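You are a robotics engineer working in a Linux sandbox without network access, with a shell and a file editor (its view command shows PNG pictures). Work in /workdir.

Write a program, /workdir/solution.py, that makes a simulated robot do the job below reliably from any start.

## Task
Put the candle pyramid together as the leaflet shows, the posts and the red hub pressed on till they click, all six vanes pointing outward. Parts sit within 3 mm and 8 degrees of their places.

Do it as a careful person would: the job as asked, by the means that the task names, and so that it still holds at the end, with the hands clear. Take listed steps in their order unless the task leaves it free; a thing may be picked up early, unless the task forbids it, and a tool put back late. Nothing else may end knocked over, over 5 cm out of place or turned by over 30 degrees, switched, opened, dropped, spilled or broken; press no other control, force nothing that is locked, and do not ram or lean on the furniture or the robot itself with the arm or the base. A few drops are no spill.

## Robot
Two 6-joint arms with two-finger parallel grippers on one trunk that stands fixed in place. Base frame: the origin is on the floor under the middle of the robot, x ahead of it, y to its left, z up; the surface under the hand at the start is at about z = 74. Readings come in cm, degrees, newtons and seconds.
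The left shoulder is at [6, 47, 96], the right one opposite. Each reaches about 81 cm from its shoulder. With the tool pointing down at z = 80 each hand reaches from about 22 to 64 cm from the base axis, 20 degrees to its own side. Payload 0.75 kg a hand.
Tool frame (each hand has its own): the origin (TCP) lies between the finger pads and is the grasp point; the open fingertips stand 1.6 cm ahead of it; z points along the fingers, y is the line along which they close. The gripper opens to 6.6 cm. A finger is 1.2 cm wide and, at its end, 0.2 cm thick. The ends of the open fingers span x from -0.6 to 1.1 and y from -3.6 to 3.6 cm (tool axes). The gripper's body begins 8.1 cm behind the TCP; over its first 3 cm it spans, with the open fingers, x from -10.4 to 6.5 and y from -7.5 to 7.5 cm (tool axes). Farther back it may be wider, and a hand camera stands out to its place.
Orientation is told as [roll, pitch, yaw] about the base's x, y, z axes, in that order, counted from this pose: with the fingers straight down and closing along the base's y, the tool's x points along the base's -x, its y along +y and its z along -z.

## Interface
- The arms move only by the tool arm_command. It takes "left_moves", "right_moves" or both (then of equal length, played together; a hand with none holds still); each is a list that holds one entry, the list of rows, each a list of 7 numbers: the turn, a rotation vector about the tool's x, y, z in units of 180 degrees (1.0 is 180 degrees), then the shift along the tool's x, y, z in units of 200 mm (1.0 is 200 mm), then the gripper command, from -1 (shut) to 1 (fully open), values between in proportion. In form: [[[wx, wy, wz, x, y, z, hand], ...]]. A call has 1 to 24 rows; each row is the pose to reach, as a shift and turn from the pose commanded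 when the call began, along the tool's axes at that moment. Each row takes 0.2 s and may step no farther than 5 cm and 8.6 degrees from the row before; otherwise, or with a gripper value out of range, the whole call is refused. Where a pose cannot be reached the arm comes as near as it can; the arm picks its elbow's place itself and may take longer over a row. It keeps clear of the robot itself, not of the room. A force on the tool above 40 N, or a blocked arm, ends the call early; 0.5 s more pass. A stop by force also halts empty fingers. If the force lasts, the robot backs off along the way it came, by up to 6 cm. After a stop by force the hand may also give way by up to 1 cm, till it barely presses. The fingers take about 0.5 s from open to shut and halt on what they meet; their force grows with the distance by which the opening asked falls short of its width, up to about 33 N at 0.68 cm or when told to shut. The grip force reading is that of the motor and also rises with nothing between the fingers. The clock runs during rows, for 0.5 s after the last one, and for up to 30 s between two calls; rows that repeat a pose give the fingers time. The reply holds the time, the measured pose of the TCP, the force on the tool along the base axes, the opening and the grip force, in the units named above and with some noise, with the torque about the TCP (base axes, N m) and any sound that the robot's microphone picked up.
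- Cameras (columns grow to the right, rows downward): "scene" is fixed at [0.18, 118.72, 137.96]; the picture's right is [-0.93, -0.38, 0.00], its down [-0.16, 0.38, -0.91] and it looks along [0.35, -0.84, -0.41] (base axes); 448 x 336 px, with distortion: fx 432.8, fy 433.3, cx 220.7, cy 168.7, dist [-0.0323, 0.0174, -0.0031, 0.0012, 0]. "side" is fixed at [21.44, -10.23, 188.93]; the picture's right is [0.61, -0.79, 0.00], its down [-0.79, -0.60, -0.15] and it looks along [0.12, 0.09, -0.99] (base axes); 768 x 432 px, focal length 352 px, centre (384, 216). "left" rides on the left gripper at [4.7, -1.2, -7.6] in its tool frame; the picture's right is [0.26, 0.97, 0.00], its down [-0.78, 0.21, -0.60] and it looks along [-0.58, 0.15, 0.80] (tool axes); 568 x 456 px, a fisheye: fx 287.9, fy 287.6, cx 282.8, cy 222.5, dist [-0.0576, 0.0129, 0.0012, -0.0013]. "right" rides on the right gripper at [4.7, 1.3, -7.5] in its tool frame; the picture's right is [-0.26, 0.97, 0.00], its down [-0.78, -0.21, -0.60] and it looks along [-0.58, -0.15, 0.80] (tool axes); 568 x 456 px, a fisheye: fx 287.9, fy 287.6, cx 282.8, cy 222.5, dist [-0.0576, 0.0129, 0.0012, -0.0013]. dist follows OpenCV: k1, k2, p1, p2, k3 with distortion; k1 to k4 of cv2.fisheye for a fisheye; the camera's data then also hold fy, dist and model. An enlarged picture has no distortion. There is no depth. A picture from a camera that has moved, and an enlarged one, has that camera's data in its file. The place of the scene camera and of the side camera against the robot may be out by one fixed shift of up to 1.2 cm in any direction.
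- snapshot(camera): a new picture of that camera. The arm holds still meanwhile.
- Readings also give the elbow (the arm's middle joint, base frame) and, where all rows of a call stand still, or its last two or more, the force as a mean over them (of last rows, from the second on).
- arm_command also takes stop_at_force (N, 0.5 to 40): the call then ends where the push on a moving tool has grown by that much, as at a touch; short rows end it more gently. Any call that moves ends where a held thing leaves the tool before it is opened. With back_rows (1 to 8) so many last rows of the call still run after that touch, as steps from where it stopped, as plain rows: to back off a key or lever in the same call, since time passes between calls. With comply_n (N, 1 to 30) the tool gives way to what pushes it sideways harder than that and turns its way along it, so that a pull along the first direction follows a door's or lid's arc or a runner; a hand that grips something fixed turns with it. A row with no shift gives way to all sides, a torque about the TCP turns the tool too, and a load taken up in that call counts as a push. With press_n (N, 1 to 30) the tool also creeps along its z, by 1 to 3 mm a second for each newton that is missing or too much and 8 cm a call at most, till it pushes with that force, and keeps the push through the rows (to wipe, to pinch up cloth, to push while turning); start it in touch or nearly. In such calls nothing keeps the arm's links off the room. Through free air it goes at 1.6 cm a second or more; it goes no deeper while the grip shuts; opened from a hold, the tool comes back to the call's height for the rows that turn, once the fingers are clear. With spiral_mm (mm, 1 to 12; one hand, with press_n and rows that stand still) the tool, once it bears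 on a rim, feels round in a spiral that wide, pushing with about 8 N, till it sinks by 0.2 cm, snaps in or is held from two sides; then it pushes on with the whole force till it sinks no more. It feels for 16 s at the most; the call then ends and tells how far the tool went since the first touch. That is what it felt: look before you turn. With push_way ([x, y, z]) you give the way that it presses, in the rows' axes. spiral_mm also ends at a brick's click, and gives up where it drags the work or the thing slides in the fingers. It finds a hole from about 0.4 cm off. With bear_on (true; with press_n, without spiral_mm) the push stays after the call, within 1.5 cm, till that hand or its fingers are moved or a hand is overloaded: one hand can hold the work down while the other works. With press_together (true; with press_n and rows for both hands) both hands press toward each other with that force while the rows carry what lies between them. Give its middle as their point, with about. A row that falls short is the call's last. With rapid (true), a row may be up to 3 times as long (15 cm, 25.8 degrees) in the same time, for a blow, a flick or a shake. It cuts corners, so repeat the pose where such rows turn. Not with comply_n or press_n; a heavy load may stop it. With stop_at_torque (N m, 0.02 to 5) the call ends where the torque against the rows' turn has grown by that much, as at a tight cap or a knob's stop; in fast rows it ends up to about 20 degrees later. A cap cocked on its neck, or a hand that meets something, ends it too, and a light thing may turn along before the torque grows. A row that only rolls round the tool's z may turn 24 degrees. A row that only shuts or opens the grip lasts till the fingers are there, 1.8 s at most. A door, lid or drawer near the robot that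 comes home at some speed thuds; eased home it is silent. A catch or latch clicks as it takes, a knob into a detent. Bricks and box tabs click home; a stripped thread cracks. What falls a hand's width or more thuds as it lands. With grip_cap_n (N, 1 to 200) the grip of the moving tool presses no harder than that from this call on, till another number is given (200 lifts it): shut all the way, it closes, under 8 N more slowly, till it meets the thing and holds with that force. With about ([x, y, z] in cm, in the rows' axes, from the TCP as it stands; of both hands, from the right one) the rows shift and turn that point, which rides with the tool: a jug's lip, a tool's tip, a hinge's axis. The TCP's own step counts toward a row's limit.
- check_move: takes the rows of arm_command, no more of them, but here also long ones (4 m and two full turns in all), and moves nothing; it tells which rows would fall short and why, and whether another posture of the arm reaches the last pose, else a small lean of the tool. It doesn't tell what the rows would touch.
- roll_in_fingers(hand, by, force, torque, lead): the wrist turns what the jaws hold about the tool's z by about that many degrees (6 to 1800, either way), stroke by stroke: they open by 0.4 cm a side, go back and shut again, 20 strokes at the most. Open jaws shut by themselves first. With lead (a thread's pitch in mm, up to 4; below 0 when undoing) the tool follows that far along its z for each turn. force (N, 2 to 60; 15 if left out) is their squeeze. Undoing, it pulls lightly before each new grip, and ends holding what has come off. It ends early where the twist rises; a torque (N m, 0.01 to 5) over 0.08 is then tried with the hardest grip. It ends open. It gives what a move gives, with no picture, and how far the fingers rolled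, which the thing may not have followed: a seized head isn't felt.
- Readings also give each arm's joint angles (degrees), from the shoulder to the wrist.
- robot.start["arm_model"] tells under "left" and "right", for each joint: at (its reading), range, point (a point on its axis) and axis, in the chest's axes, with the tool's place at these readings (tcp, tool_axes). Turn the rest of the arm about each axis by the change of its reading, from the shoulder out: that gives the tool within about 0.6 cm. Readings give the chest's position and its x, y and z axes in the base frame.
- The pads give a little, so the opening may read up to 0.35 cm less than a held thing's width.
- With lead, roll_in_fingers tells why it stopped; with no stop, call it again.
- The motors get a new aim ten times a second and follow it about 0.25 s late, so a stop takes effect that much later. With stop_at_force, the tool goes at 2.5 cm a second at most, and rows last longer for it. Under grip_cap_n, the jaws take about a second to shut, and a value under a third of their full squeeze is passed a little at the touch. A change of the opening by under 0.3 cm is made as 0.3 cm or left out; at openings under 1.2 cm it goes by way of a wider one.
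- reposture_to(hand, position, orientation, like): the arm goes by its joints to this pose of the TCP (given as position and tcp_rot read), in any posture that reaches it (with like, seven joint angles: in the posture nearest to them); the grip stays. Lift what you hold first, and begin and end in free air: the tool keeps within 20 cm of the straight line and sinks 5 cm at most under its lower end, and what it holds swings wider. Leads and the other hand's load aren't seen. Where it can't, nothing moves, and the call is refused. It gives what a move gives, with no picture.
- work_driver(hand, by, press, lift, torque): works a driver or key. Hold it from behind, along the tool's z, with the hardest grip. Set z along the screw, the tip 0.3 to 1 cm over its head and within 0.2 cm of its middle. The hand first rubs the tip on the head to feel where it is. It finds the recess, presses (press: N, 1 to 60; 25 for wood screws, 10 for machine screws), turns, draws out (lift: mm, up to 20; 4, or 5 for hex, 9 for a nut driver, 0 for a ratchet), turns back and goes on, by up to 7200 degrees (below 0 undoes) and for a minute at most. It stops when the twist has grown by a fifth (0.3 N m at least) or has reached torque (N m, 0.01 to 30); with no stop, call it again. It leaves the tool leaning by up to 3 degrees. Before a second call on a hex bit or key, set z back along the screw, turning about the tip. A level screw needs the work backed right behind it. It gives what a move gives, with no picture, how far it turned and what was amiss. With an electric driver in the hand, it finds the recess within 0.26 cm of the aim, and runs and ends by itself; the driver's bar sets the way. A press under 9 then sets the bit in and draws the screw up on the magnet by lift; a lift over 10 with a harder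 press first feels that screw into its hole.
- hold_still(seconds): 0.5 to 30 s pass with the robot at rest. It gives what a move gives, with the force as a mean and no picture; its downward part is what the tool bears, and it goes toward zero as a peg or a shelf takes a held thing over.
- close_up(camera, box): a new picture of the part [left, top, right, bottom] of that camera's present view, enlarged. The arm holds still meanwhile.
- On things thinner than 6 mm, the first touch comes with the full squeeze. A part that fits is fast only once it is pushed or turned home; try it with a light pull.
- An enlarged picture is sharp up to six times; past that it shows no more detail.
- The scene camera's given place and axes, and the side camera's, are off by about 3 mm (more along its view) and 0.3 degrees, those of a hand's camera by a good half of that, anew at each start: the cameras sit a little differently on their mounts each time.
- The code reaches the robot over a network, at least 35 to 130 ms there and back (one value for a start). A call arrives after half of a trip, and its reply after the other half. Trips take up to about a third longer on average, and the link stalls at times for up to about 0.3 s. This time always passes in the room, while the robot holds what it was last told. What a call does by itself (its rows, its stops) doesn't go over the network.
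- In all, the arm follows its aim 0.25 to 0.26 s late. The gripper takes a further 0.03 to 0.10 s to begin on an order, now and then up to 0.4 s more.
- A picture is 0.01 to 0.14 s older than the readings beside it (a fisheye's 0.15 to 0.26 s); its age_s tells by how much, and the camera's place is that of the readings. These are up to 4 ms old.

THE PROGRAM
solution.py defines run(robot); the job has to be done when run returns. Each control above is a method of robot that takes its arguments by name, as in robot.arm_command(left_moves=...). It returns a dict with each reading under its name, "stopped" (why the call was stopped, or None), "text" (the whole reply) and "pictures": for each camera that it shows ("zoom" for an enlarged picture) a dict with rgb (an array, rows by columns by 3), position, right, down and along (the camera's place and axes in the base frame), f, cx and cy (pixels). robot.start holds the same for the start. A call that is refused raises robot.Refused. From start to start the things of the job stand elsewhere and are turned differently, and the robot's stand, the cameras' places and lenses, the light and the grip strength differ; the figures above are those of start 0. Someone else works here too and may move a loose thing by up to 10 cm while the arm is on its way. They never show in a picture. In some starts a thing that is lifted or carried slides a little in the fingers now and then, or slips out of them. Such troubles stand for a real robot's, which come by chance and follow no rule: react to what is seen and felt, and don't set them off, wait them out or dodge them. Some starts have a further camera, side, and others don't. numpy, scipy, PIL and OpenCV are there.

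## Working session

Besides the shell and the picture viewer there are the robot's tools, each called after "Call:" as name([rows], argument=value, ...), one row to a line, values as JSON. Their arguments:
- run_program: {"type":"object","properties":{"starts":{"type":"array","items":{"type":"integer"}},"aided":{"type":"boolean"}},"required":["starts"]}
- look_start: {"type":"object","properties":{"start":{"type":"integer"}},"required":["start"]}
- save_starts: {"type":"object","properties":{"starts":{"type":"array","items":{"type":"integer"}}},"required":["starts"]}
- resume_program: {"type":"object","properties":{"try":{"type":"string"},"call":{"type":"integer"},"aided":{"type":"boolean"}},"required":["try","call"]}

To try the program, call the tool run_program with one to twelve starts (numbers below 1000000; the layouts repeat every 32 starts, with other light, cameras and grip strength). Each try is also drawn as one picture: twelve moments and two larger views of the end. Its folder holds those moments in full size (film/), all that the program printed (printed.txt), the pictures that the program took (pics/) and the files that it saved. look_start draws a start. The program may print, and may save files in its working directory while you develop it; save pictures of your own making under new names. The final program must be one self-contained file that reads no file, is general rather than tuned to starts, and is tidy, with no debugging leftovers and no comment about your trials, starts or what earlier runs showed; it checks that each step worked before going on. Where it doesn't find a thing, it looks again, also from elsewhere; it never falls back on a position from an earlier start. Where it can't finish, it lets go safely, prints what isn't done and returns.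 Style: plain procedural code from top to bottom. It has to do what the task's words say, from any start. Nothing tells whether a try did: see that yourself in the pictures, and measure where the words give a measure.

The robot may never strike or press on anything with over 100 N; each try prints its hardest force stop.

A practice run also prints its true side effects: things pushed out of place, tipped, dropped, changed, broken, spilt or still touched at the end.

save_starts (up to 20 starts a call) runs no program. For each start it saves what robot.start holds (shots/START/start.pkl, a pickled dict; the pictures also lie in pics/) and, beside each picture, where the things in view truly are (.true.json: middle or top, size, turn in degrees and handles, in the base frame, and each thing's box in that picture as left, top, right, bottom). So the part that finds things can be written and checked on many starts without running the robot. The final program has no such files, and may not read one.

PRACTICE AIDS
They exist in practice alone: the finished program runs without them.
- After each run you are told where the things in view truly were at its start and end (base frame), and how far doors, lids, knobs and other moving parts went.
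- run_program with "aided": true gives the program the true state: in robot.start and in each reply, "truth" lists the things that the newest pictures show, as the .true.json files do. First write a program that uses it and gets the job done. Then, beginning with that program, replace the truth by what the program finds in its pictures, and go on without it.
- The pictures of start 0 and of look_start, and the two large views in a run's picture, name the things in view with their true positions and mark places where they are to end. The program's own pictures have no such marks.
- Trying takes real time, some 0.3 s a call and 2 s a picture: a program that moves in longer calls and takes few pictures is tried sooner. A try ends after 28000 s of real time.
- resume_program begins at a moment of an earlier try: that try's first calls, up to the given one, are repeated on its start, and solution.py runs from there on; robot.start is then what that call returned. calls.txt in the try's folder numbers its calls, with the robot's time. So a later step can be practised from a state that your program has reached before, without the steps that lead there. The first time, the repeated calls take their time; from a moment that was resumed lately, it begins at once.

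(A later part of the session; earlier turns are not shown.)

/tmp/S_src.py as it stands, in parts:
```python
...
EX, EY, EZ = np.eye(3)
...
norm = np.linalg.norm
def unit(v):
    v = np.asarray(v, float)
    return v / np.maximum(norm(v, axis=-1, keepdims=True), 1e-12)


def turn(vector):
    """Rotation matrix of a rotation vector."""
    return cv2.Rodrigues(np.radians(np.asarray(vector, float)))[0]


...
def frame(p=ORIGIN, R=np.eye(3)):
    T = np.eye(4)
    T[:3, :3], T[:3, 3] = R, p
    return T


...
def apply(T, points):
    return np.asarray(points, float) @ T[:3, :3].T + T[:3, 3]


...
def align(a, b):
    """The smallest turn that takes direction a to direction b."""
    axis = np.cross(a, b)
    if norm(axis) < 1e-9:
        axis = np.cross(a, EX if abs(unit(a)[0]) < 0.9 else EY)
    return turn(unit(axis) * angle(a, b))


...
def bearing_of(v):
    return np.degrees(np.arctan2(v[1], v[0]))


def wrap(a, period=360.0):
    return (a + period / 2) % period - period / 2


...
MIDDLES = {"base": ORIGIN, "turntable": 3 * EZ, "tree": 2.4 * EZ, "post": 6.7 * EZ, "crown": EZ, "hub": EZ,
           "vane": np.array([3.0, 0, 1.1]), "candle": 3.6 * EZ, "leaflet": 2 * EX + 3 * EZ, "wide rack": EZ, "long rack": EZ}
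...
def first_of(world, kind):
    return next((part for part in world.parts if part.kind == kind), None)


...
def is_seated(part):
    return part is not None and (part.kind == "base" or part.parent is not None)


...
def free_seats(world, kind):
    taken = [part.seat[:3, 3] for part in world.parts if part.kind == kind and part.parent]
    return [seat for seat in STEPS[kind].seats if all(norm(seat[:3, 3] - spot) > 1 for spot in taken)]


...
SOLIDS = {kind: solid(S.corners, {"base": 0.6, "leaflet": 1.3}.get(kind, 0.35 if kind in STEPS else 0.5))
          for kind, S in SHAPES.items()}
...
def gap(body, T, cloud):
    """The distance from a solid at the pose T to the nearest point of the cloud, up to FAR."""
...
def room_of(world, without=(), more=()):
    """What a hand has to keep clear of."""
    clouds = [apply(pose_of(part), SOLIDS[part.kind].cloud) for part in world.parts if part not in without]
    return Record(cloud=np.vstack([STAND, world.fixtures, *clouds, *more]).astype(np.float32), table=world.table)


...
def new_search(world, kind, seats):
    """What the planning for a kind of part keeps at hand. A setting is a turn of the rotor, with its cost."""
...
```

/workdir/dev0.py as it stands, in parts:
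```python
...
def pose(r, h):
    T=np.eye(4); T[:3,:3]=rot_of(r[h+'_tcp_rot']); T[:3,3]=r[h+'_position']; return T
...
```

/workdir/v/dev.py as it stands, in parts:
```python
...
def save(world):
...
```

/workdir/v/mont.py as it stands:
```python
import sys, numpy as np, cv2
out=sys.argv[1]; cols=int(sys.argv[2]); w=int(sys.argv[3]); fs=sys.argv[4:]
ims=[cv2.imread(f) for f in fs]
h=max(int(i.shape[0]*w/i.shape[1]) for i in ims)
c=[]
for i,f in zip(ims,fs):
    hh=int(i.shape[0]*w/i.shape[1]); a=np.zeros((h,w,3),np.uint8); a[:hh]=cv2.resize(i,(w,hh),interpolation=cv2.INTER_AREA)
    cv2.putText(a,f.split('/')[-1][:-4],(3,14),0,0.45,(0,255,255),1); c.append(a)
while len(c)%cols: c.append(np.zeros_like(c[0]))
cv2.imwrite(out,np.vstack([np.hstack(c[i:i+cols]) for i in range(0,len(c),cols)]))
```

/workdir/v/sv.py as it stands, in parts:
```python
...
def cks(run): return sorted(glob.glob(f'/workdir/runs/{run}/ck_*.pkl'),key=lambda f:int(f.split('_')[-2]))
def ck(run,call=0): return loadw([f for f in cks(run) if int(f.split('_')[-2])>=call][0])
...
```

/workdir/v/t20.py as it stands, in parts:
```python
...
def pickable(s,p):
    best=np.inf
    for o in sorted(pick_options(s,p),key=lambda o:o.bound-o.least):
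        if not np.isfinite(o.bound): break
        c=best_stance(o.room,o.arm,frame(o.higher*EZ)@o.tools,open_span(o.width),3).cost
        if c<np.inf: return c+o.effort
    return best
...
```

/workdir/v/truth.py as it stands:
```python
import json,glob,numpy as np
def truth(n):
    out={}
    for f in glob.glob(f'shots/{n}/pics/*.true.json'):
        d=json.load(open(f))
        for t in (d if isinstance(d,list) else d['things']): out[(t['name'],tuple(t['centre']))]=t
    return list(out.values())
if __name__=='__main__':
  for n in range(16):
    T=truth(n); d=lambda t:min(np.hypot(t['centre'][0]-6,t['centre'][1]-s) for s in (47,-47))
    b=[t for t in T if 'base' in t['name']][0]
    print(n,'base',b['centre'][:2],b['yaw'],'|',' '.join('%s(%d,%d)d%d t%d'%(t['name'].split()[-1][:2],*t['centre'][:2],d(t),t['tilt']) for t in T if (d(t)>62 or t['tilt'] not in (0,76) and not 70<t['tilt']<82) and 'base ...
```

```bash
cd /workdir && ls runs/037_start12/pics | head; grep -h 'pick tree True' runs/03[12]_*/log.txt | sed 's/.*open \[//; s/\].*//' | tr ',' '\n' | awk '$1<2.4{printf "%s ",$1}'; echo; grep -n -B12 -A3 'left the tool' runs/030_start3/printed.txt | cut -c1-150; python3 v/mont.py v/a.png 2 600 $(ls runs/037_start12/pics/*zoom*.png | head -1) runs/032_start12/d032_tree.jpg
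```

```text
224_scene.json
224_scene.png
225_zoom.json
225_zoom.png
227_scene.json
227_scene.png
229_scene.json
229_scene.png
231_scene.json
231_scene.png
2.17 2.17 2.17 2.06 2.11 1.95 1.79 1.79 2.07 1.87 2.18 1.78 2.21 2.18 1.57 1.78 1.74 1.89 2.24 2.04 1.78 1.72 2.21 2.16 1.56 1.78 1.94 2.24 1.54 1.93 2.15 2.15 1.94 1.53 1.56 2.08 2.17 1.61 1.8 2.22 1.3 1.8 2.17 1.8 1.89 1.62 2.14 2.17 2.17 1.76 2.03 2.15 2.15 1.91 2.16 0.0 2.3 2.14 2.14 2.03 2.18 2.38 1.79 2.12 2.18 2.0 1.78 1.74 2.26 2.16 1.59 2.18 2.22 2.15 1.81 2.18 1.85 2.16 2.17 1.55 1.61 1.8 2.26 2.16 1.92 2.17 1.94 1.62 1.53 
37-[97 192s]   d6 fit turntable l 0.48 n133 turn [-0.8 -0.3  0. ] shift [ 0.14 -0.11  0.02] 0.1s
38-[97 192s] next_way == turntable cost 2.0 place by 0 tilt 84 (0s)
39-[100 200s]   d7 seat NOT SEEN turntable 0.00/0
40-[100 200s] place turntable False open [0.1, 3.43] clicks 0 (12s)
41-[101 200s]   d8 fit turntable l 0.39 n136 turn [-0.1 -0.2 -0. ] shift [ 0.04 -0.02 -0.14] 0.1s
42-[113 222s]   d9 fit base r 0.74 n2138 turn [ 0.1  0.2 16.3] shift [0.96 0.65 0.02] 0.9s
43-[113 222s]   d10 fit base r 0.74 n2138 turn [ 0. -0. -0.] shift [ 0. -0. -0.] 0.2s
44-[113 222s]   d11 fit tree r 0.75 n211 turn [-0.4  0.3 -0. ] shift [0.02 0.08 0.07] 0.0s
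45-[113 222s]   d12 fit tree r 0.72 n437 turn [0.8 0.1 0.1] shift [ 0.04  0.01 -0.06] 0.1s
46-[113 222s] take_stock True views 4  (0s)
47-[113 222s] look_for_lost parts 25 (38s)
48-[113 222s] next_way == turntable cost 1.5 place by 0 tilt 83 (0s)
49:   [114] arm_command STOP=stopped in row 4 (left hand): the held thing left the tool; the commanded pose is now the measured one ['heard: thud', 's
50:[114 226s] follow: stopped in row 4 (left hand): the held thing left the tool; the commanded pose is now the measured one [ 32.9  -44.76  28.03   6
51-[114 226s] go failed left [ -2.13 -14.12 106.11  -2.21  74.79   6.76] [-50.56  51.83  64.88 -12.31 -20.97  11.01]
52-[114 226s] place turntable False open [0.0, 6.6] clicks 0 (5s)
53-[115 226s]   d13 fit turntable l 0.17 n138 turn [-1.9 -4.8  2.7] shift [-0.01 -0.04 -0.03] 0.1s
```

View /workdir/v/a.png

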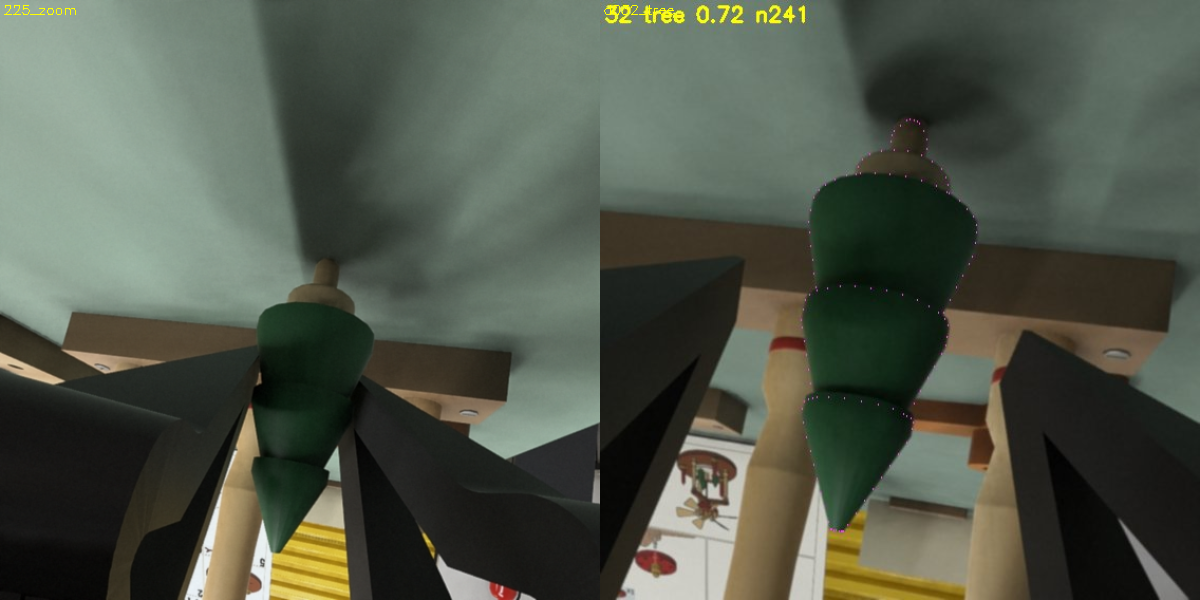

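```bash
cd /workdir && cat v/sv.py | head -60; cat v/t20.py; ls runs/032_start9/ck_6*; grep ' : ' runs/032_start9/log.txt | cut -c1-90
```

```text
from devv import *
from truth import truth
import glob,os
from PIL import Image
class Fake:
    def __init__(s,n): s.start=pickle.load(open(f'/workdir/shots/{n}/start.pkl','rb'))
def survey_data(n):
    d=sorted(glob.glob(f'/workdir/runs/*_start{n}/views.pkl'))[-1]; W=new_world(Fake(n)); views=[]
    for r,fn in zip(pickle.load(open(d,'rb')),sorted(glob.glob(os.path.dirname(d)+'/pics/*_zoom.png')),strict=True):
        rgb=np.array(Image.open(fn).convert('RGB'))
        v=view_of(dict(rgb=rgb,f=r['f'],cx=r['centre'][0],cy=r['centre'][1]),np.ones(3,np.float32)); v.arm,v.joints,v.opening,v.read=W.arms[r['side']],r['joints'],r['opening'],r['read']; v.close=r['base']; locate(v); views.append(v)
    return W,views
def calibrated(n):
    W,V=survey_data(n); W.tuning,W.base=pickle.load(open('/workdir/v/cal2.pkl','rb'))[n]; W.table=W.base[2,3]-2.4
    for k,a in enumerate(W.arms.values()): a.offsets=W.tuning[12*k:12*k+6]; a.mount=nudged(a.given_mount,W.tuning[12*k+6:12*k+12],a.given_mount[:3,3]); take_reading(a,W.robot.start)
    for v in V:
        locate(v)
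        for c in finger_corners(v.opening+0.0): cv2.fillConvexPoly(v.blind,cv2.convexHull(project(v,apply(v.tool,c)).astype(np.int32)),1)
    for a in W.arms.values(): balance_white(a,[v for v in V if v.arm is a])
    return W,V
def mosaic(V,z,res=0.1,x0=20,x1=90,y0=-62,y1=52,far=60):
    X,Y=np.meshgrid(np.arange(x1,x0,-res),np.arange(y1,y0,-res),indexing='ij'); P=np.stack([X,Y,0*X+z],-1); ims=[]
    for v in V:
        px=project(v,P).astype(np.float32); ok=in_sight(v,px)&(norm(P-v.pose[:3,3],axis=-1)<far)
        im=cv2.remap(v.rgb*v.gains,px,None,cv2.INTER_LINEAR); im[~ok]=np.nan; ims.append(im.astype(np.float16))
    import warnings; warnings.simplefilter('ignore')
    return np.nan_to_num(np.nanmedian(np.array(ims),0)).clip(0,255).astype(np.uint8)[:,:,::-1].copy()
def cks(run): return sorted(glob.glob(f'/workdir/runs/{run}/ck_*.pkl'),key=lambda f:int(f.split('_')[-2]))
def ck(run,call=0): return loadw([f for f in cks(run) if int(f.split('_')[-2])>=call][0])
def run_views(run,lo=0,hi=None,W=None):
    """the zoom pictures of the calls lo..hi as views"""
    import json
    W=W or ck(run); hi=hi or int(cks(run)[0].split('_')[-2]); d=f'/workdir/runs/{run}'
    calls=[int(l.split()[0]) for l in open(d+'/calls.txt') if 'close_up' in l]
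    fs=sorted(glob.glob(d+'/pics/*_zoom.png'),key=lambda f:int(os.path.basename(f).split('_')[0])); V=[]
    looks=[json.loads(l) for l in open(d+'/looks.txt')] if os.path.exists(d+'/looks.txt') else None
    sides=['left']*12+['right']*17+['left']*5+(['left']*12+['right']*12)*2
    for k,(c,fn) in enumerate(zip(calls,fs)):
        if not lo<=c<=hi: continue
        p=json.load(open(fn[:-3]+'json')); C=campose(p); a=W.arms[looks[k][0] if looks else sides[k]]
        q=np.array(looks[k][1]) if looks else easiest_postures(a.shoulder,C@inv(a.given_mount))[0]
        if not np.isfinite(q[0]): print('no IK',run,k); continue
        v=view_of(dict(p,rgb=np.array(Image.open(fn).convert('RGB'))),a.gains); v.arm,v.joints,v.opening,v.read,v.call=a,q,looks[k][2] if looks else 6.6,C@inv(a.given_mount),c
        locate(v); mask_fingers(v); V.append(v)
    return W,V
# can loose trees be picked wherever they stand?
from sv import *
def pickable(s,p):
    best=np.inf
    for o in sorted(pick_options(s,p),key=lambda o:o.bound-o.least):
        if not np.isfinite(o.bound): break
        c=best_stance(o.room,o.arm,frame(o.higher*EZ)@o.tools,open_span(o.width),3).cost
        if c<np.inf: return c+o.effort
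    return best
if __name__=='__main__':
  ims=[]
  for n in map(int,sys.argv[1:]):
    W=ck(f'031_start{n}'); rng=np.random.default_rng(n); base=W.parts[0]; t=first_of(W,'turntable'); trees=[p for p in W.parts if p.kind=='tree']
    start=room_of(W,trees).cloud; t.parent,t.seat=base,STEPS['turntable'].seats[0]; W.parts=[p for p in W.parts if p not in trees[1:]]; p=trees[0]; T0=time.time()
    s=new_search(W,'tree',free_seats(W,'tree')); res=[]
    while len(res)<60:
        T=frame([rng.uniform(W.mat[0][0]+1.5,min(W.mat[0][0]+38,65)),rng.uniform(base.pose[1,3]-3,W.mat[1][1]-3),W.table+1])
        if gap(SOLIDS['tree'],T,start)<0.4: continue
        p.pose=T; res.append((*T[:2,3],pickable(s,p)))
    res=np.array(res); print(n,'mat',W.mat[0],'base',base.pose[:2,3].round(),'posts',[q.pose[:2,3].round() for q in W.parts if q.kind=='post'][1],'fail',res[np.isinf(res[:,2]),:2].round().tolist(),'%.0fs'%(time.time()-T0),flush=True)
runs/032_start9/ck_638_1025.0.pkl
runs/032_start9/ck_647_1044.3.pkl
runs/032_start9/ck_655_1056.0.pkl
runs/032_start9/ck_664_1074.1.pkl
runs/032_start9/ck_672_1089.3.pkl
runs/032_start9/ck_683_1108.5.pkl
runs/032_start9/ck_694_1126.0.pkl
[74 123s]   : base [44.8  2.5 76.4] [0. 0. 1.]
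[74 123s]   : leaflet [71.1  7.4 74.1] [-0.  0.  1.]
[74 123s]   : wide rack [43.  22.2 74. ] [-0.  0.  1.]
[74 123s]   : wide rack [40.7 36.4 74.1] [-0.  0.  1.]
[74 123s]   : wide rack [ 38.4 -32.   73.8] [ 0. -0.  1.]
[74 123s]   : long rack [ 56.9 -28.7  73.9] [ 0. -0.  1.]
[74 123s]   : long rack [ 56.9 -14.2  73.9] [-0. -0.  1.]
[74 123s]   : turntable [59.8 23.2 75.9] [-0. -0.  1.]
[74 123s]   : tree [64.3 -0.7 74.9] [-0.01 -0.01  1.  ]
[74 123s]   : tree [62.3 12.4 75. ] [-0.01 -0.01  1.  ]
[74 123s]   : tree [31.9 26.5 75.1] [ 0.01 -0.02  1.  ]
[74 123s]   : post [40.7 41.7 75.9] [-0. -0.  1.]
[74 123s]   : post [40.7 36.1 75.9] [-0.01 -0.    1.  ]
[74 123s]   : post [40.8 30.6 75.8] [-0.01  0.    1.  ]
[74 123s]   : crown [53.  38.5 74.2] [0. 0. 1.]
[74 123s]   : hub [ 36.3 -17.   73.9] [-0.   -0.01  1.  ]
[74 123s]   : vane [ 67.4 -40.   74.5] [-0.66  0.7   0.27]
[74 123s]   : vane [ 50.  -28.8  75.7] [-0.02 -0.03  1.  ]
[74 123s]   : vane [ 74.7 -29.5  74.6] [-0.97 -0.08  0.21]
[74 123s]   : vane [ 53.8 -22.   75.1] [-0.47  0.29  0.84]
[74 123s]   : vane [ 44.7 -42.4  74.5] [ 0.17 -0.95  0.27]
[74 123s]   : vane [64.3 -7.5 75.2] [ 0.55 -0.09  0.83]
[74 123s]   : candle [ 38.4 -37.3  73.7] [-0.    0.01  1.  ]
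[74 123s]   : candle [ 38.4 -31.7  73.8] [ 0. -0.  1.]
[74 123s]   : candle [ 38.5 -26.2  73.7] [-0.  0.  1.]
```

View /workdir/runs/032_start9/film.png

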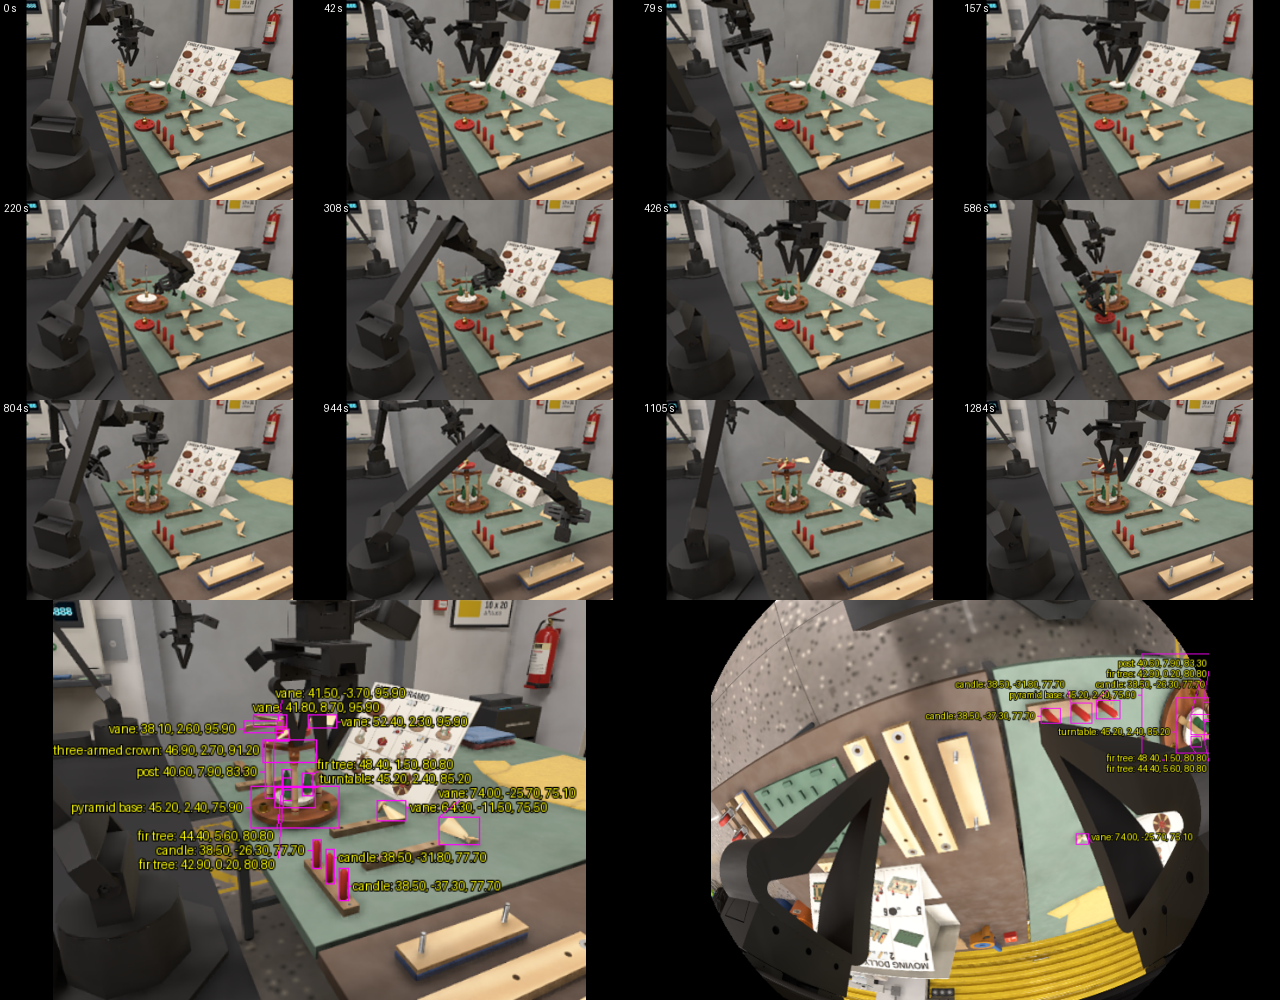

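```bash
cd /workdir && cat > v/t22.py <<'EOF'
# can loose vanes be picked wherever they lie?
from sv import *
from t20 import pickable
seen={}
for r in sorted(glob.glob('runs/03[12]_start*')):
    n=int(r.split('start')[1])%32
    if cks(r[5:]): seen[n]=r[5:]
if __name__=='__main__':
  rows=[]
  for n,r in sorted(seen.items()):
    W=ck(r); sh=W.arms['right'].shoulder
    print(n,'mat',W.mat[0].round(),'leaf',first_of(W,'leaflet').pose[:2,3].round(),[(int(norm(apply(p.pose,MIDDLES['vane'])[:2]-sh[:2])),round(float(p.pose[2,2]),1)) for p in W.parts if p.kind=='vane'])
    for p in W.parts:
        if p.kind=='vane': rows.append(np.r_[p.pose[2,:3],p.pose[2,3]-W.table,apply(p.pose,MIDDLES['vane'])[:2]-W.mat[0]])
  rows=np.array(rows); print(rows[np.lexsort(rows[:,:3].round(1).T)].round(2)[::2])
EOF
./py v/t22.py; grep -n 'LYING' src/i2_find.py | head -3
```

```text
0 mat [ 25. -44.] leaf [68.  5.] [(49, 0.2), (44, 0.3), (62, 0.3), (47, 0.8), (64, 0.3), (31, 0.3)]
1 mat [ 25. -49.] leaf [69.  5.] [(52, 1.0), (37, 0.8), (64, 0.3), (72, 0.3), (45, 0.8), (57, 0.3)]
2 mat [ 25. -54.] leaf [70. -7.] [(40, 0.3), (55, 0.8), (50, -0.8), (35, 0.3), (66, 0.3), (28, 0.3)]
3 mat [ 30. -59.] leaf [72.  1.] [(58, 0.3), (51, 1.0), (45, 0.8), (33, 0.0), (61, 0.1), (44, 0.2)]
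4 mat [ 20. -54.] leaf [ 63. -11.] [(47, 0.8), (45, 0.3), (33, 0.3), (45, 1.0), (52, 0.8), (34, 1.0)]
5 mat [ 25. -45.] leaf [69. -5.] [(48, 1.0), (59, 0.3), (54, 1.0), (41, 0.3), (54, 1.0), (67, 0.3)]
6 mat [ 20. -55.] leaf [66. -2.] [(45, 1.0), (29, 0.3), (55, 0.3), (58, 0.3), (43, 0.0), (38, 1.0)]
7 mat [ 24. -49.] leaf [69. -7.] [(45, 1.0), (51, 1.0), (56, 0.0), (57, 1.0), (33, 0.3), (24, 0.0)]
8 mat [ 20. -54.] leaf [ 64. -12.] [(42, 0.8), (50, 0.3), (32, 0.3), (43, 0.3), (30, 0.0), (19, 0.2)]
9 mat [ 30. -44.] leaf [71.  7.] [(63, 0.3), (46, 1.0), (70, 0.2), (56, 0.8), (36, 0.3), (68, 0.8)]
10 mat [ 25. -49.] leaf [66. -3.] [(39, 0.0), (52, 1.0), (58, 1.0), (45, 0.9), (59, 1.0), (44, 0.0)]
11 mat [ 20. -55.] leaf [63. -4.] [(53, 0.3), (41, 0.3), (59, 0.3), (50, 0.3), (31, 0.8), (41, 0.3)]
12 mat [ 30. -45.] leaf [75.  7.] [(61, 1.0), (49, 0.3), (41, 0.3), (59, 1.0), (44, 0.3), (71, 0.3)]
13 mat [ 20. -54.] leaf [ 63. -11.] [(43, 0.3), (51, 0.8), (43, 0.3), (28, 0.2), (59, 0.3), (50, 0.3)]
14 mat [ 25. -50.] leaf [63.  0.] [(34, 0.3), (64, 0.2), (53, 0.8), (53, 1.0), (46, 1.0), (24, 0.2)]
15 mat [ 25. -50.] leaf [69. -8.] [(45, 0.2), (57, 0.0), (49, 0.0), (54, 0.8), (35, 0.0), (68, 0.3)]
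[[-0.11  0.53 -0.84  2.14 29.03 23.23]
 [ 0.15 -0.99  0.01  0.7   5.62  8.8 ]
 [ 0.15 -0.99  0.01  0.73 38.41  6.43]
 [ 0.16 -0.99  0.01  0.74 37.89 12.96]
 [ 0.17 -0.99  0.02  0.7  16.24 19.23]
 [ 0.16 -0.99  0.01  0.62 16.19  8.13]
 [ 0.1  -0.97  0.22  0.69 20.26 27.35]
 [ 0.09 -0.97  0.24  0.56  4.15 15.79]
 [ 0.08 -0.97  0.24  0.51 14.35 14.41]
 [ 0.08 -0.97  0.25  0.72  2.27 15.53]
 [ 0.08 -0.96  0.27  0.72 24.6   4.88]
 [ 0.11 -0.95  0.28  0.71 45.06  6.63]
 [ 0.09 -0.96  0.27  0.7  40.39 27.81]
 [ 0.08 -0.96  0.26  0.61  5.95 54.37]
 [ 0.08 -0.96  0.27  0.65 16.09 12.58]
 [ 0.07 -0.96  0.26  0.7   8.44  1.63]
 [ 0.08 -0.96  0.26  0.74 31.56  2.99]
 [ 0.08 -0.96  0.27  0.77 36.19 20.46]
 [ 0.06 -0.97  0.25  0.94 48.26  6.16]
 [ 0.07 -0.96  0.27  0.39 41.79  9.17]
 [ 0.07 -0.96  0.26  0.68 14.85  8.02]
 [ 0.08 -0.96  0.26  0.59 16.9  18.06]
 [ 0.07 -0.96  0.27  0.53 39.23  7.23]
 [ 0.06 -0.96  0.28  0.65 36.66 22.64]
 [ 0.06 -0.96  0.28  0.57 44.36 15.78]
 [ 0.07 -0.96  0.27  0.5  26.9   2.28]
 [ 0.08 -0.96  0.25  0.53 15.08 12.3 ]
 [ 0.08 -0.96  0.26  0.66 43.14 22.81]
 [ 0.07 -0.96  0.25  0.53 27.26 22.78]
 [ 0.11 -0.96  0.26  0.64  5.88 54.24]
 [ 0.11 -0.96  0.26  0.69 48.68 11.94]
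 [-0.04 -0.57  0.82  1.19 22.35 30.18]
 [-0.01 -0.57  0.82  1.29 16.29 16.61]
 [-0.06 -0.53  0.85  1.3  24.67 15.89]
 [-0.03 -0.54  0.84  1.19 17.25 13.51]
 [-0.02 -0.54  0.84  1.23 31.37 28.79]
 [-0.02 -0.53  0.84  1.26 33.3  12.48]
 [-0.04 -0.53  0.85  1.09 33.38 28.34]
 [-0.16 -0.04  0.99  1.3  37.14 18.45]
 [-0.03  0.01  1.    1.87 27.06 27.22]
 [-0.03  0.01  1.    1.9  27.04 27.1 ]
 [-0.02  0.03  1.    1.83 19.88 27.23]
 [-0.02  0.04  1.    1.88 26.89 27.19]
 [-0.04  0.01  1.    1.79 19.7  27.13]
 [-0.02  0.    1.    1.89 27.05 27.07]
 [-0.03  0.02  1.    1.69 20.23 12.59]
 [-0.02  0.01  1.    1.82 34.33 27.2 ]
 [-0.02  0.03  1.    2.   33.7  12.59]]
16:LYING = {
90:    _, paint, attitudes, yaws, lifts = LYING[kind]
93:        if is_loose(part) and not part.lost and LYING[part.kind][1] == paint:
```

```bash
cd /workdir && cat src/i2_find.py
```

```text
# ------------------------------------------------------ finding parts on the table

CELL, LAYER = 0.3, 0.45
FIELD_CORNER, FIELD_SIZE = np.array([12.0, -72.0]), (20, 280, 450)
FIELD_PAINTS = range(7)


def leaning(*tilts):
    return [turn(tilt * EY) for tilt in tilts]


# How many to look for, the main paint, the ways in which it may lie, its turns about the vertical,
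# and how far above the table it may rest.
LYING = {
    "leaflet": (1, "white", leaning(0), range(-30, 31, 3), [0]),
    "wide rack": (5, "rack", leaning(0), range(0, 180, 5), [0]),
    "long rack": (2, "rack", leaning(0), range(0, 180, 5), [0]),
    "turntable": (1, "white", leaning(0, 20, 107), range(0, 360, 15), [0.2, 2.4]),
    "tree": (3, "green", leaning(0, 80, 102), range(0, 360, 20), [0, 1.2, 2.4]),
    "post": (3, "wood", leaning(0, 10, 80, 90), range(0, 360, 8), [0.2, 2.4]),
    "crown": (1, "brown", leaning(0) + [turn(tilt * EY) @ turn(a * EZ) for tilt in (12, 165) for a in (0, 60)],
              range(0, 360, 10), [0, 2.4]),
    "hub": (1, "red", leaning(0, 20, 143, 180), range(0, 360, 30), [0, 2.4]),
    "vane": (6, "wood", [R @ turn(roll * EX) for R in leaning(-13, 0, 13) for roll in range(-180, 180, 26)],
             range(0, 360, 12), [0, 0.9, 2.4]),
    "candle": (3, "red", leaning(0, 75, 90, 105), range(0, 360, 15), [0, 2.4]),
}
RACKS = ("wide rack", "long rack")
LEAST_SCORE = {"leaflet": 0.42, "wide rack": 0.35, "long rack": 0.35, "turntable": 0.42, "tree": 0.42, "post": 0.38,
               "crown": 0.55, "hub": 0.5, "vane": 0.54, "candle": 0.61}


def mask_fingers(view):
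    for corners in finger_corners(view.opening):
        cv2.fillConvexPoly(view.blind, cv2.convexHull(project(view, apply(view.tool, corners)).astype(np.int32)), 1)


def paint_field(views, floor):
    """For each cell of the room over a floor, and each paint, how well the views agree that it has that paint."""
    sums = np.zeros(FIELD_SIZE + (8,), np.float32)
    for view in views:
        seen = 1 - cv2.resize(view.blind, None, fx=0.5, fy=0.5, interpolation=cv2.INTER_AREA).astype(np.float32)
        maps = np.stack([image * seen for image in paint_maps(view, FIELD_PAINTS)] + [seen], -1)
        to_pixels = np.array([[view.f, 0, view.centre[0] - 0.5], [0, view.f, view.centre[1] - 0.5], [0, 0, 2]]) @ view.pose[:3, :3].T
        cells = np.stack(np.meshgrid(*map(np.arange, FIELD_SIZE[1:]), indexing="ij"), -1) * CELL + FIELD_CORNER
        local = np.dstack([cells, np.full(FIELD_SIZE[1:], floor)]) - view.pose[:3, 3]
        weight = (np.clip((75 - norm(local, axis=2)) / 30, 0, 1) * (local @ view.pose[:3, 2] > 10)).astype(np.float32)
        for k, layer in enumerate(sums):
            H = to_pixels @ np.column_stack([CELL * EY, CELL * EX, np.r_[FIELD_CORNER, floor + k * LAYER] - view.pose[:3, 3]])
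            layer += weight[..., None] * cv2.warpPerspective(maps, H, FIELD_SIZE[:0:-1], flags=cv2.INTER_LINEAR | cv2.WARP_INVERSE_MAP)
    sums /= sums[..., 7:] + 0.3
    return np.moveaxis(sums, -1, 0)


def probes(kind, R, lift):
    """Points in and beside a part that rests in an attitude, with their paints and weights, and the part's pose."""
    T = frame(-R @ MIDDLES[kind], R)
    T = shifted(T, (lift - apply(T, SOLIDS[kind].corners)[:, 2].min()) * EZ)
    S, eye = placed(SHAPES[kind], T), 500 * EZ
    edges = S.edges[S.edges[:, 13] < 2]
    inner = np.vstack([np.c_[edges[:, :3] - 0.17 * (edges[:, 6:9] + edges[:, 9:12]), edges[:, 12]], S.flanks[:, [0, 1, 2, 8]]])
    rows = outline(S, eye)
    outer = np.c_[rows[:, :3] + 0.6 * unit(rows[:, 6:9] * [1, 1, 0]), rows[:, 9]][rows[:, 10] == 0]
    outer = outer[~hidden(outer[:, :3] - 30 * EZ, eye, S.pieces)]
    groups = []
    for points, count, weight in ((inner, 40, 1), (outer, 24, -0.6)):
        points = points[(points[:, 2] < (FIELD_SIZE[0] - 1) * LAYER) & (points[:, 3] < len(FIELD_PAINTS))]
        points = points[np.unique((points[:, :3] / 0.4).round(), axis=0, return_index=True)[1]]
        if len(points):
            chosen = np.random.default_rng(0).permutation(np.linspace(0, len(points) - 1, count).astype(int))
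            groups.append(np.c_[points[chosen], np.full(count, weight / count)])
    return np.vstack(groups), T


def mat_of(field):
    """The corners of the mat."""
    bare = cv2.morphologyEx((field[PAINTS.index("mat"), 0] > 0.5).astype(np.uint8), cv2.MORPH_OPEN, np.ones((9, 9)))
    cells = np.argwhere(bare)
    return FIELD_CORNER + CELL * np.array([cells.min(0), cells.max(0)])


def stands(T):
    return T[2, 2] > 0.995


def proposals(world, field, kind):
    """Poses in which a part would fill cells of its paint and have none beside it, the best first."""
    _, paint, attitudes, yaws, lifts = LYING[kind]
    likely = cv2.dilate(field[PAINTS.index(paint)].max(0), np.ones((3, 3)))
    for part in world.parts:
        if is_loose(part) and not part.lost and LYING[part.kind][1] == paint:
            for corners in SOLIDS[part.kind].bodies:
                cells = (apply(part.pose, corners)[:, :2] - FIELD_CORNER) / CELL
                cv2.fillConvexPoly(likely, cv2.convexHull(cells[:, ::-1].round().astype(np.int32)), 0)
    seeds = np.argwhere(likely[::2, ::2] > 0.55) * 2
    places = FIELD_CORNER + CELL * seeds
    seeds = seeds[(places > world.mat[0] - 3).all(1) & (places < world.mat[1] + [20, 3]).all(1)]
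    strides, flat, found = np.array(field.strides) // field.itemsize, field.ravel("K"), []
    for R in attitudes:
        for lift in lifts:
            points, T = probes(kind, R, lift)
            usual = stands(R) and lift == lifts[0]
            for yaw in yaws[:1] if kind in ROUND and stands(R) else yaws:
                cells = (apply(spin(yaw * EZ), points[:, :3]) / [CELL, CELL, LAYER]).round().astype(int)
                offsets = np.c_[points[:, 3].astype(int), cells[:, [2, 0, 1]]] @ strides
                spots = seeds[flat.take(seeds @ strides[2:] + offsets[:8, None], mode="clip").mean(0) > 0.4]
                scores = points[:, 4] @ flat.take(spots @ strides[2:] + offsets[:, None], mode="clip")
                for k in np.argsort(-scores)[:40 if usual else 12]:
                    found.append((scores[k] + 0.1 * usual, spots[k], yaw, T))
    found.sort(key=lambda entry: -entry[0])
    return np.array([frame([*(FIELD_CORNER + spot * CELL), world.table], turn(yaw * EZ)) @ T
                     for score, spot, yaw, T in found[:6000] if score > 0.25]).reshape(-1, 4, 4)


def overlaps(kind, T, parts):
    """Whether a part in this pose would reach deep into one of the parts."""
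    cloud = apply(T, SOLIDS[kind].cloud).astype(np.float32)
    for part in parts:
        planes, local = SOLIDS[part.kind].planes, apply(inv(pose_of(part)), cloud[::3])
        if norm(local.mean(0)) < 35:
            depth = (planes[..., :3] @ local.T + planes[..., 3:]).max(1).min(0)
            if (depth < (0.4 if part.kind == kind else -0.2)).mean() > (0.03 if kind in RACKS and part.kind in RACKS else 0.35):
                return True
    return False


def best_fit(world, views, kind, starts, known):
    """The best fit of a part, from several starting poses, to the nearest views."""
    middle, spot = MIDDLES[kind], apply(starts[0], MIDDLES[kind])
    views = [view for view in views if kind == "leaflet" or in_sight(view, project(view, spot))]
    views = sorted(views, key=lambda view: norm(view.pose[:3, 3] - spot))[:8]
    others = np.concatenate([np.zeros((0, SIDES + 4, 4))] + [SOLIDS[p.kind].planes @ inv(pose_of(p)) for p in known
                                                            if norm(pose_of(p)[:3, 3] - spot) < 16])
    slack = (10, 10, 10, 0.7, 0.7, 0.7) if kind in STEPS else (0.1, 0.1, 5, 1, 1, 0.05)

    def fitted(T):
        return fit(views, [guess(SHAPES[kind], T, slack, middle, others)], (12, 8, 5, 3, 2), most=250)

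    fits = [fitted(T) for T in starts]
    best = max(fits, key=lambda g: g.score)
    if kind == "vane":
        fits.append(fitted(best.pose @ frame(2.36 * EZ) @ spin(180 * EX)))
    if kind in ("post", "candle", "crown") and best.pose[2, 2] ** 2 > 0.9:
        upright = probes(kind, np.eye(3), LYING[kind][4][0])[1]
        R = turn(bearing_of(best.pose[:3, 0]) * EZ)
        fits.append(fitted(frame([*apply(best.pose, middle)[:2], world.table], R) @ upright))
    return max(fits, key=lambda g: g.score + 0.03 * stands(g.pose))


def find(world, views, field, kind, count):
    """Fits of up to so many parts of a kind that are not among the known ones."""
    known, least = [part for part in world.parts if not part.lost], LEAST_SCORE[kind]
    poses, middle = proposals(world, field, kind), MIDDLES[kind]
    marks = np.array([middle, middle + 3 * EZ] + [middle + 3 * EX] * (kind not in ROUND))
    found, tries = [], 2 * count + 6
    while len(poses) and tries and sum(g.score > least + 0.05 for g in found) < count:
        places = marks @ poses[:, :3, :3].transpose(0, 2, 1) + poses[:, None, :3, 3]
        near, starts = norm((places[:, 0] - places[0, 0])[:, :2], axis=1) < 2, []
        for k in [0, *np.flatnonzero(near & (poses[:, 2, 2] > 0.995))[:1], *np.flatnonzero(near)]:
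            if len(starts) < 4 and all(norm(places[k] - places[j], axis=1).max() > 1.6 for j in starts):
                starts.append(k)
        starts, poses = poses[starts], poses[~near]
        if not overlaps(kind, starts[0], known):
            best, tries = best_fit(world, views, kind, starts, known), tries - 1
            if best.score > least and best.views > 2 and not overlaps(kind, best.pose, known):
                found.append(best)
                known.append(new_part(kind, best.pose))
    return sorted(found, key=lambda g: -g.score)[:count]


def new_part(kind, pose):
    return Record(kind=kind, pose=pose, parent=None, holder=None, lost=False, pressed=0)
```

```bash
cd /workdir && cat > v/t23.py <<'EOF'
# can loose vanes be picked wherever they lie?
from sv import *
from t20 import pickable
from t22 import seen
from multiprocessing import Pool
def job(n):
    r=seen[n]; W=next(w for w in map(loadw,cks(r)) if is_seated(first_of(w,'hub')) or n==12); rng=np.random.default_rng(n)
    if n==12: return []
    vanes=[p for p in W.parts if p.kind=='vane']; W.parts=[p for p in W.parts if p not in vanes[1:]]; p=vanes[0]
    start=room_of(W,[p]); s=new_search(W,'vane',free_seats(W,'vane')); res=[]; sh=W.arms['right'].shoulder
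    while len(res)<int(sys.argv[1]):
        k=rng.integers(3); up=unit([(0.07,-0.96,0.26),(0.15,-0.99,0.01),(-0.03,-0.54,0.84)][k]); yaw=rng.uniform(0,360); R=turn(yaw*EZ)@align(up,EZ)
        m=W.mat[0]+[rng.uniform(2,50),rng.uniform(1.5,34)]; d=norm(m-sh[:2])
        if d<60 and rng.random()<0.75 and m[1]>W.mat[0][1]+5: continue
        T=frame([*m,0],R)@frame(-MIDDLES['vane']); T[2,3]+=W.table+0.03-apply(T,SOLIDS['vane'].corners)[:,2].min()
        if gap(SOLIDS['vane'],T,start.cloud)<0.05 or d>73: continue
        p.pose=T; res.append((n,k,*m,d,wrap(bearing_of(T[:3,0])-bearing_of(m-sh[:2])),m[1]-W.mat[0][1],pickable(s,p)))
    return res
if __name__=='__main__':
    t=time.time(); res=np.array(sum(Pool(8).map(job,sorted(seen)),[])); np.save('/tmp/t23.npy',res); bad=np.isinf(res[:,-1])
    for lo,hi in ((0,60),(60,64),(64,67),(67,70),(70,73)):
        s=(res[:,4]>=lo)&(res[:,4]<hi); print(lo,hi,['%d/%d'%(bad[s&(res[:,1]==k)].sum(),(s&(res[:,1]==k)).sum()) for k in range(3)])
    if bad.sum()<60: print(res[bad][:,:7].round().astype(int).tolist())
    print('%.0fs'%(time.time()-t))
EOF
nproc; ./py v/t23.py 50
```

```text
2
0 60 ['1/115', '0/129', '1/165']
60 64 ['5/41', '1/53', '2/60']
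64 67 ['8/22', '5/29', '2/30']
67 70 ['10/29', '2/19', '3/23']
70 73 ['3/10', '6/13', '3/12']
[[0, 0, 74, -34, 70, 109, 10], [0, 1, 74, -21, 72, 58, 23], [0, 0, 72, -29, 68, 77, 16], [1, 1, 70, -31, 66, 95, 18], [1, 1, 72, -21, 71, 116, 28], [2, 0, 74, -33, 69, 130, 21], [2, 1, 74, -41, 68, 106, 13], [3, 0, 78, -37, 73, 56, 22], [3, 0, 77, -50, 71, 76, 9], [3, 0, 74, -43, 68, 75, 17], [3, 0, 74, -32, 69, 60, 27], [3, 0, 70, -56, 65, 79, 3], [5, 0, 73, -31, 69, 64, 13], [5, 1, 71, -33, 67, 102, 11], [6, 2, 68, -21, 67, 33, 34], [6, 2, 24, -45, 18, 79, 10], [6, 0, 67, -26, 65, 85, 29], [6, 0, 66, -33, 62, 108, 21], [7, 1, 68, -31, 64, 91, 18], [7, 0, 72, -33, 68, 101, 17], [7, 0, 73, -41, 67, 81, 8], [7, 1, 72, -19, 72, 62, 30], [7, 0, 36, -39, 31, -125, 10], [7, 0, 65, -32, 61, 85, 17], [9, 0, 66, -40, 61, 76, 4], [9, 0, 77, -31, 73, 138, 13], [9, 2, 55, -11, 61, -86, 33], [9, 2, 72, -18, 72, 136, 26], [9, 1, 68, -24, 66, 97, 21], [9, 0, 74, -32, 70, 73, 12], [9, 1, 77, -37, 72, 105, 8], [9, 0, 71, -22, 69, 92, 22], [9, 1, 71, -43, 65, 101, 2], [10, 2, 68, -16, 70, 131, 33], [10, 2, 71, -21, 71, -46, 28], [11, 0, 69, -24, 67, -175, 31], [11, 0, 66, -23, 65, -55, 32], [11, 0, 66, -44, 60, 81, 11], [11, 2, 70, -22, 69, -114, 33], [11, 0, 66, -21, 66, -109, 34], [11, 1, 63, -22, 62, 86, 33], [13, 2, 67, -26, 64, 110, 28], [13, 2, 67, -27, 65, 105, 27], [13, 2, 66, -27, 63, 120, 27], [14, 1, 75, -32, 70, 63, 17], [14, 0, 71, -35, 66, 102, 14], [14, 1, 69, -17, 70, -12, 33], [14, 0, 72, -39, 66, 116, 11], [14, 0, 68, -39, 62, 99, 10], [14, 1, 71, -21, 70, 125, 29], [15, 2, 72, -17, 72, 137, 33], [15, 0, 72, -29, 68, 79, 21]]
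48s
```

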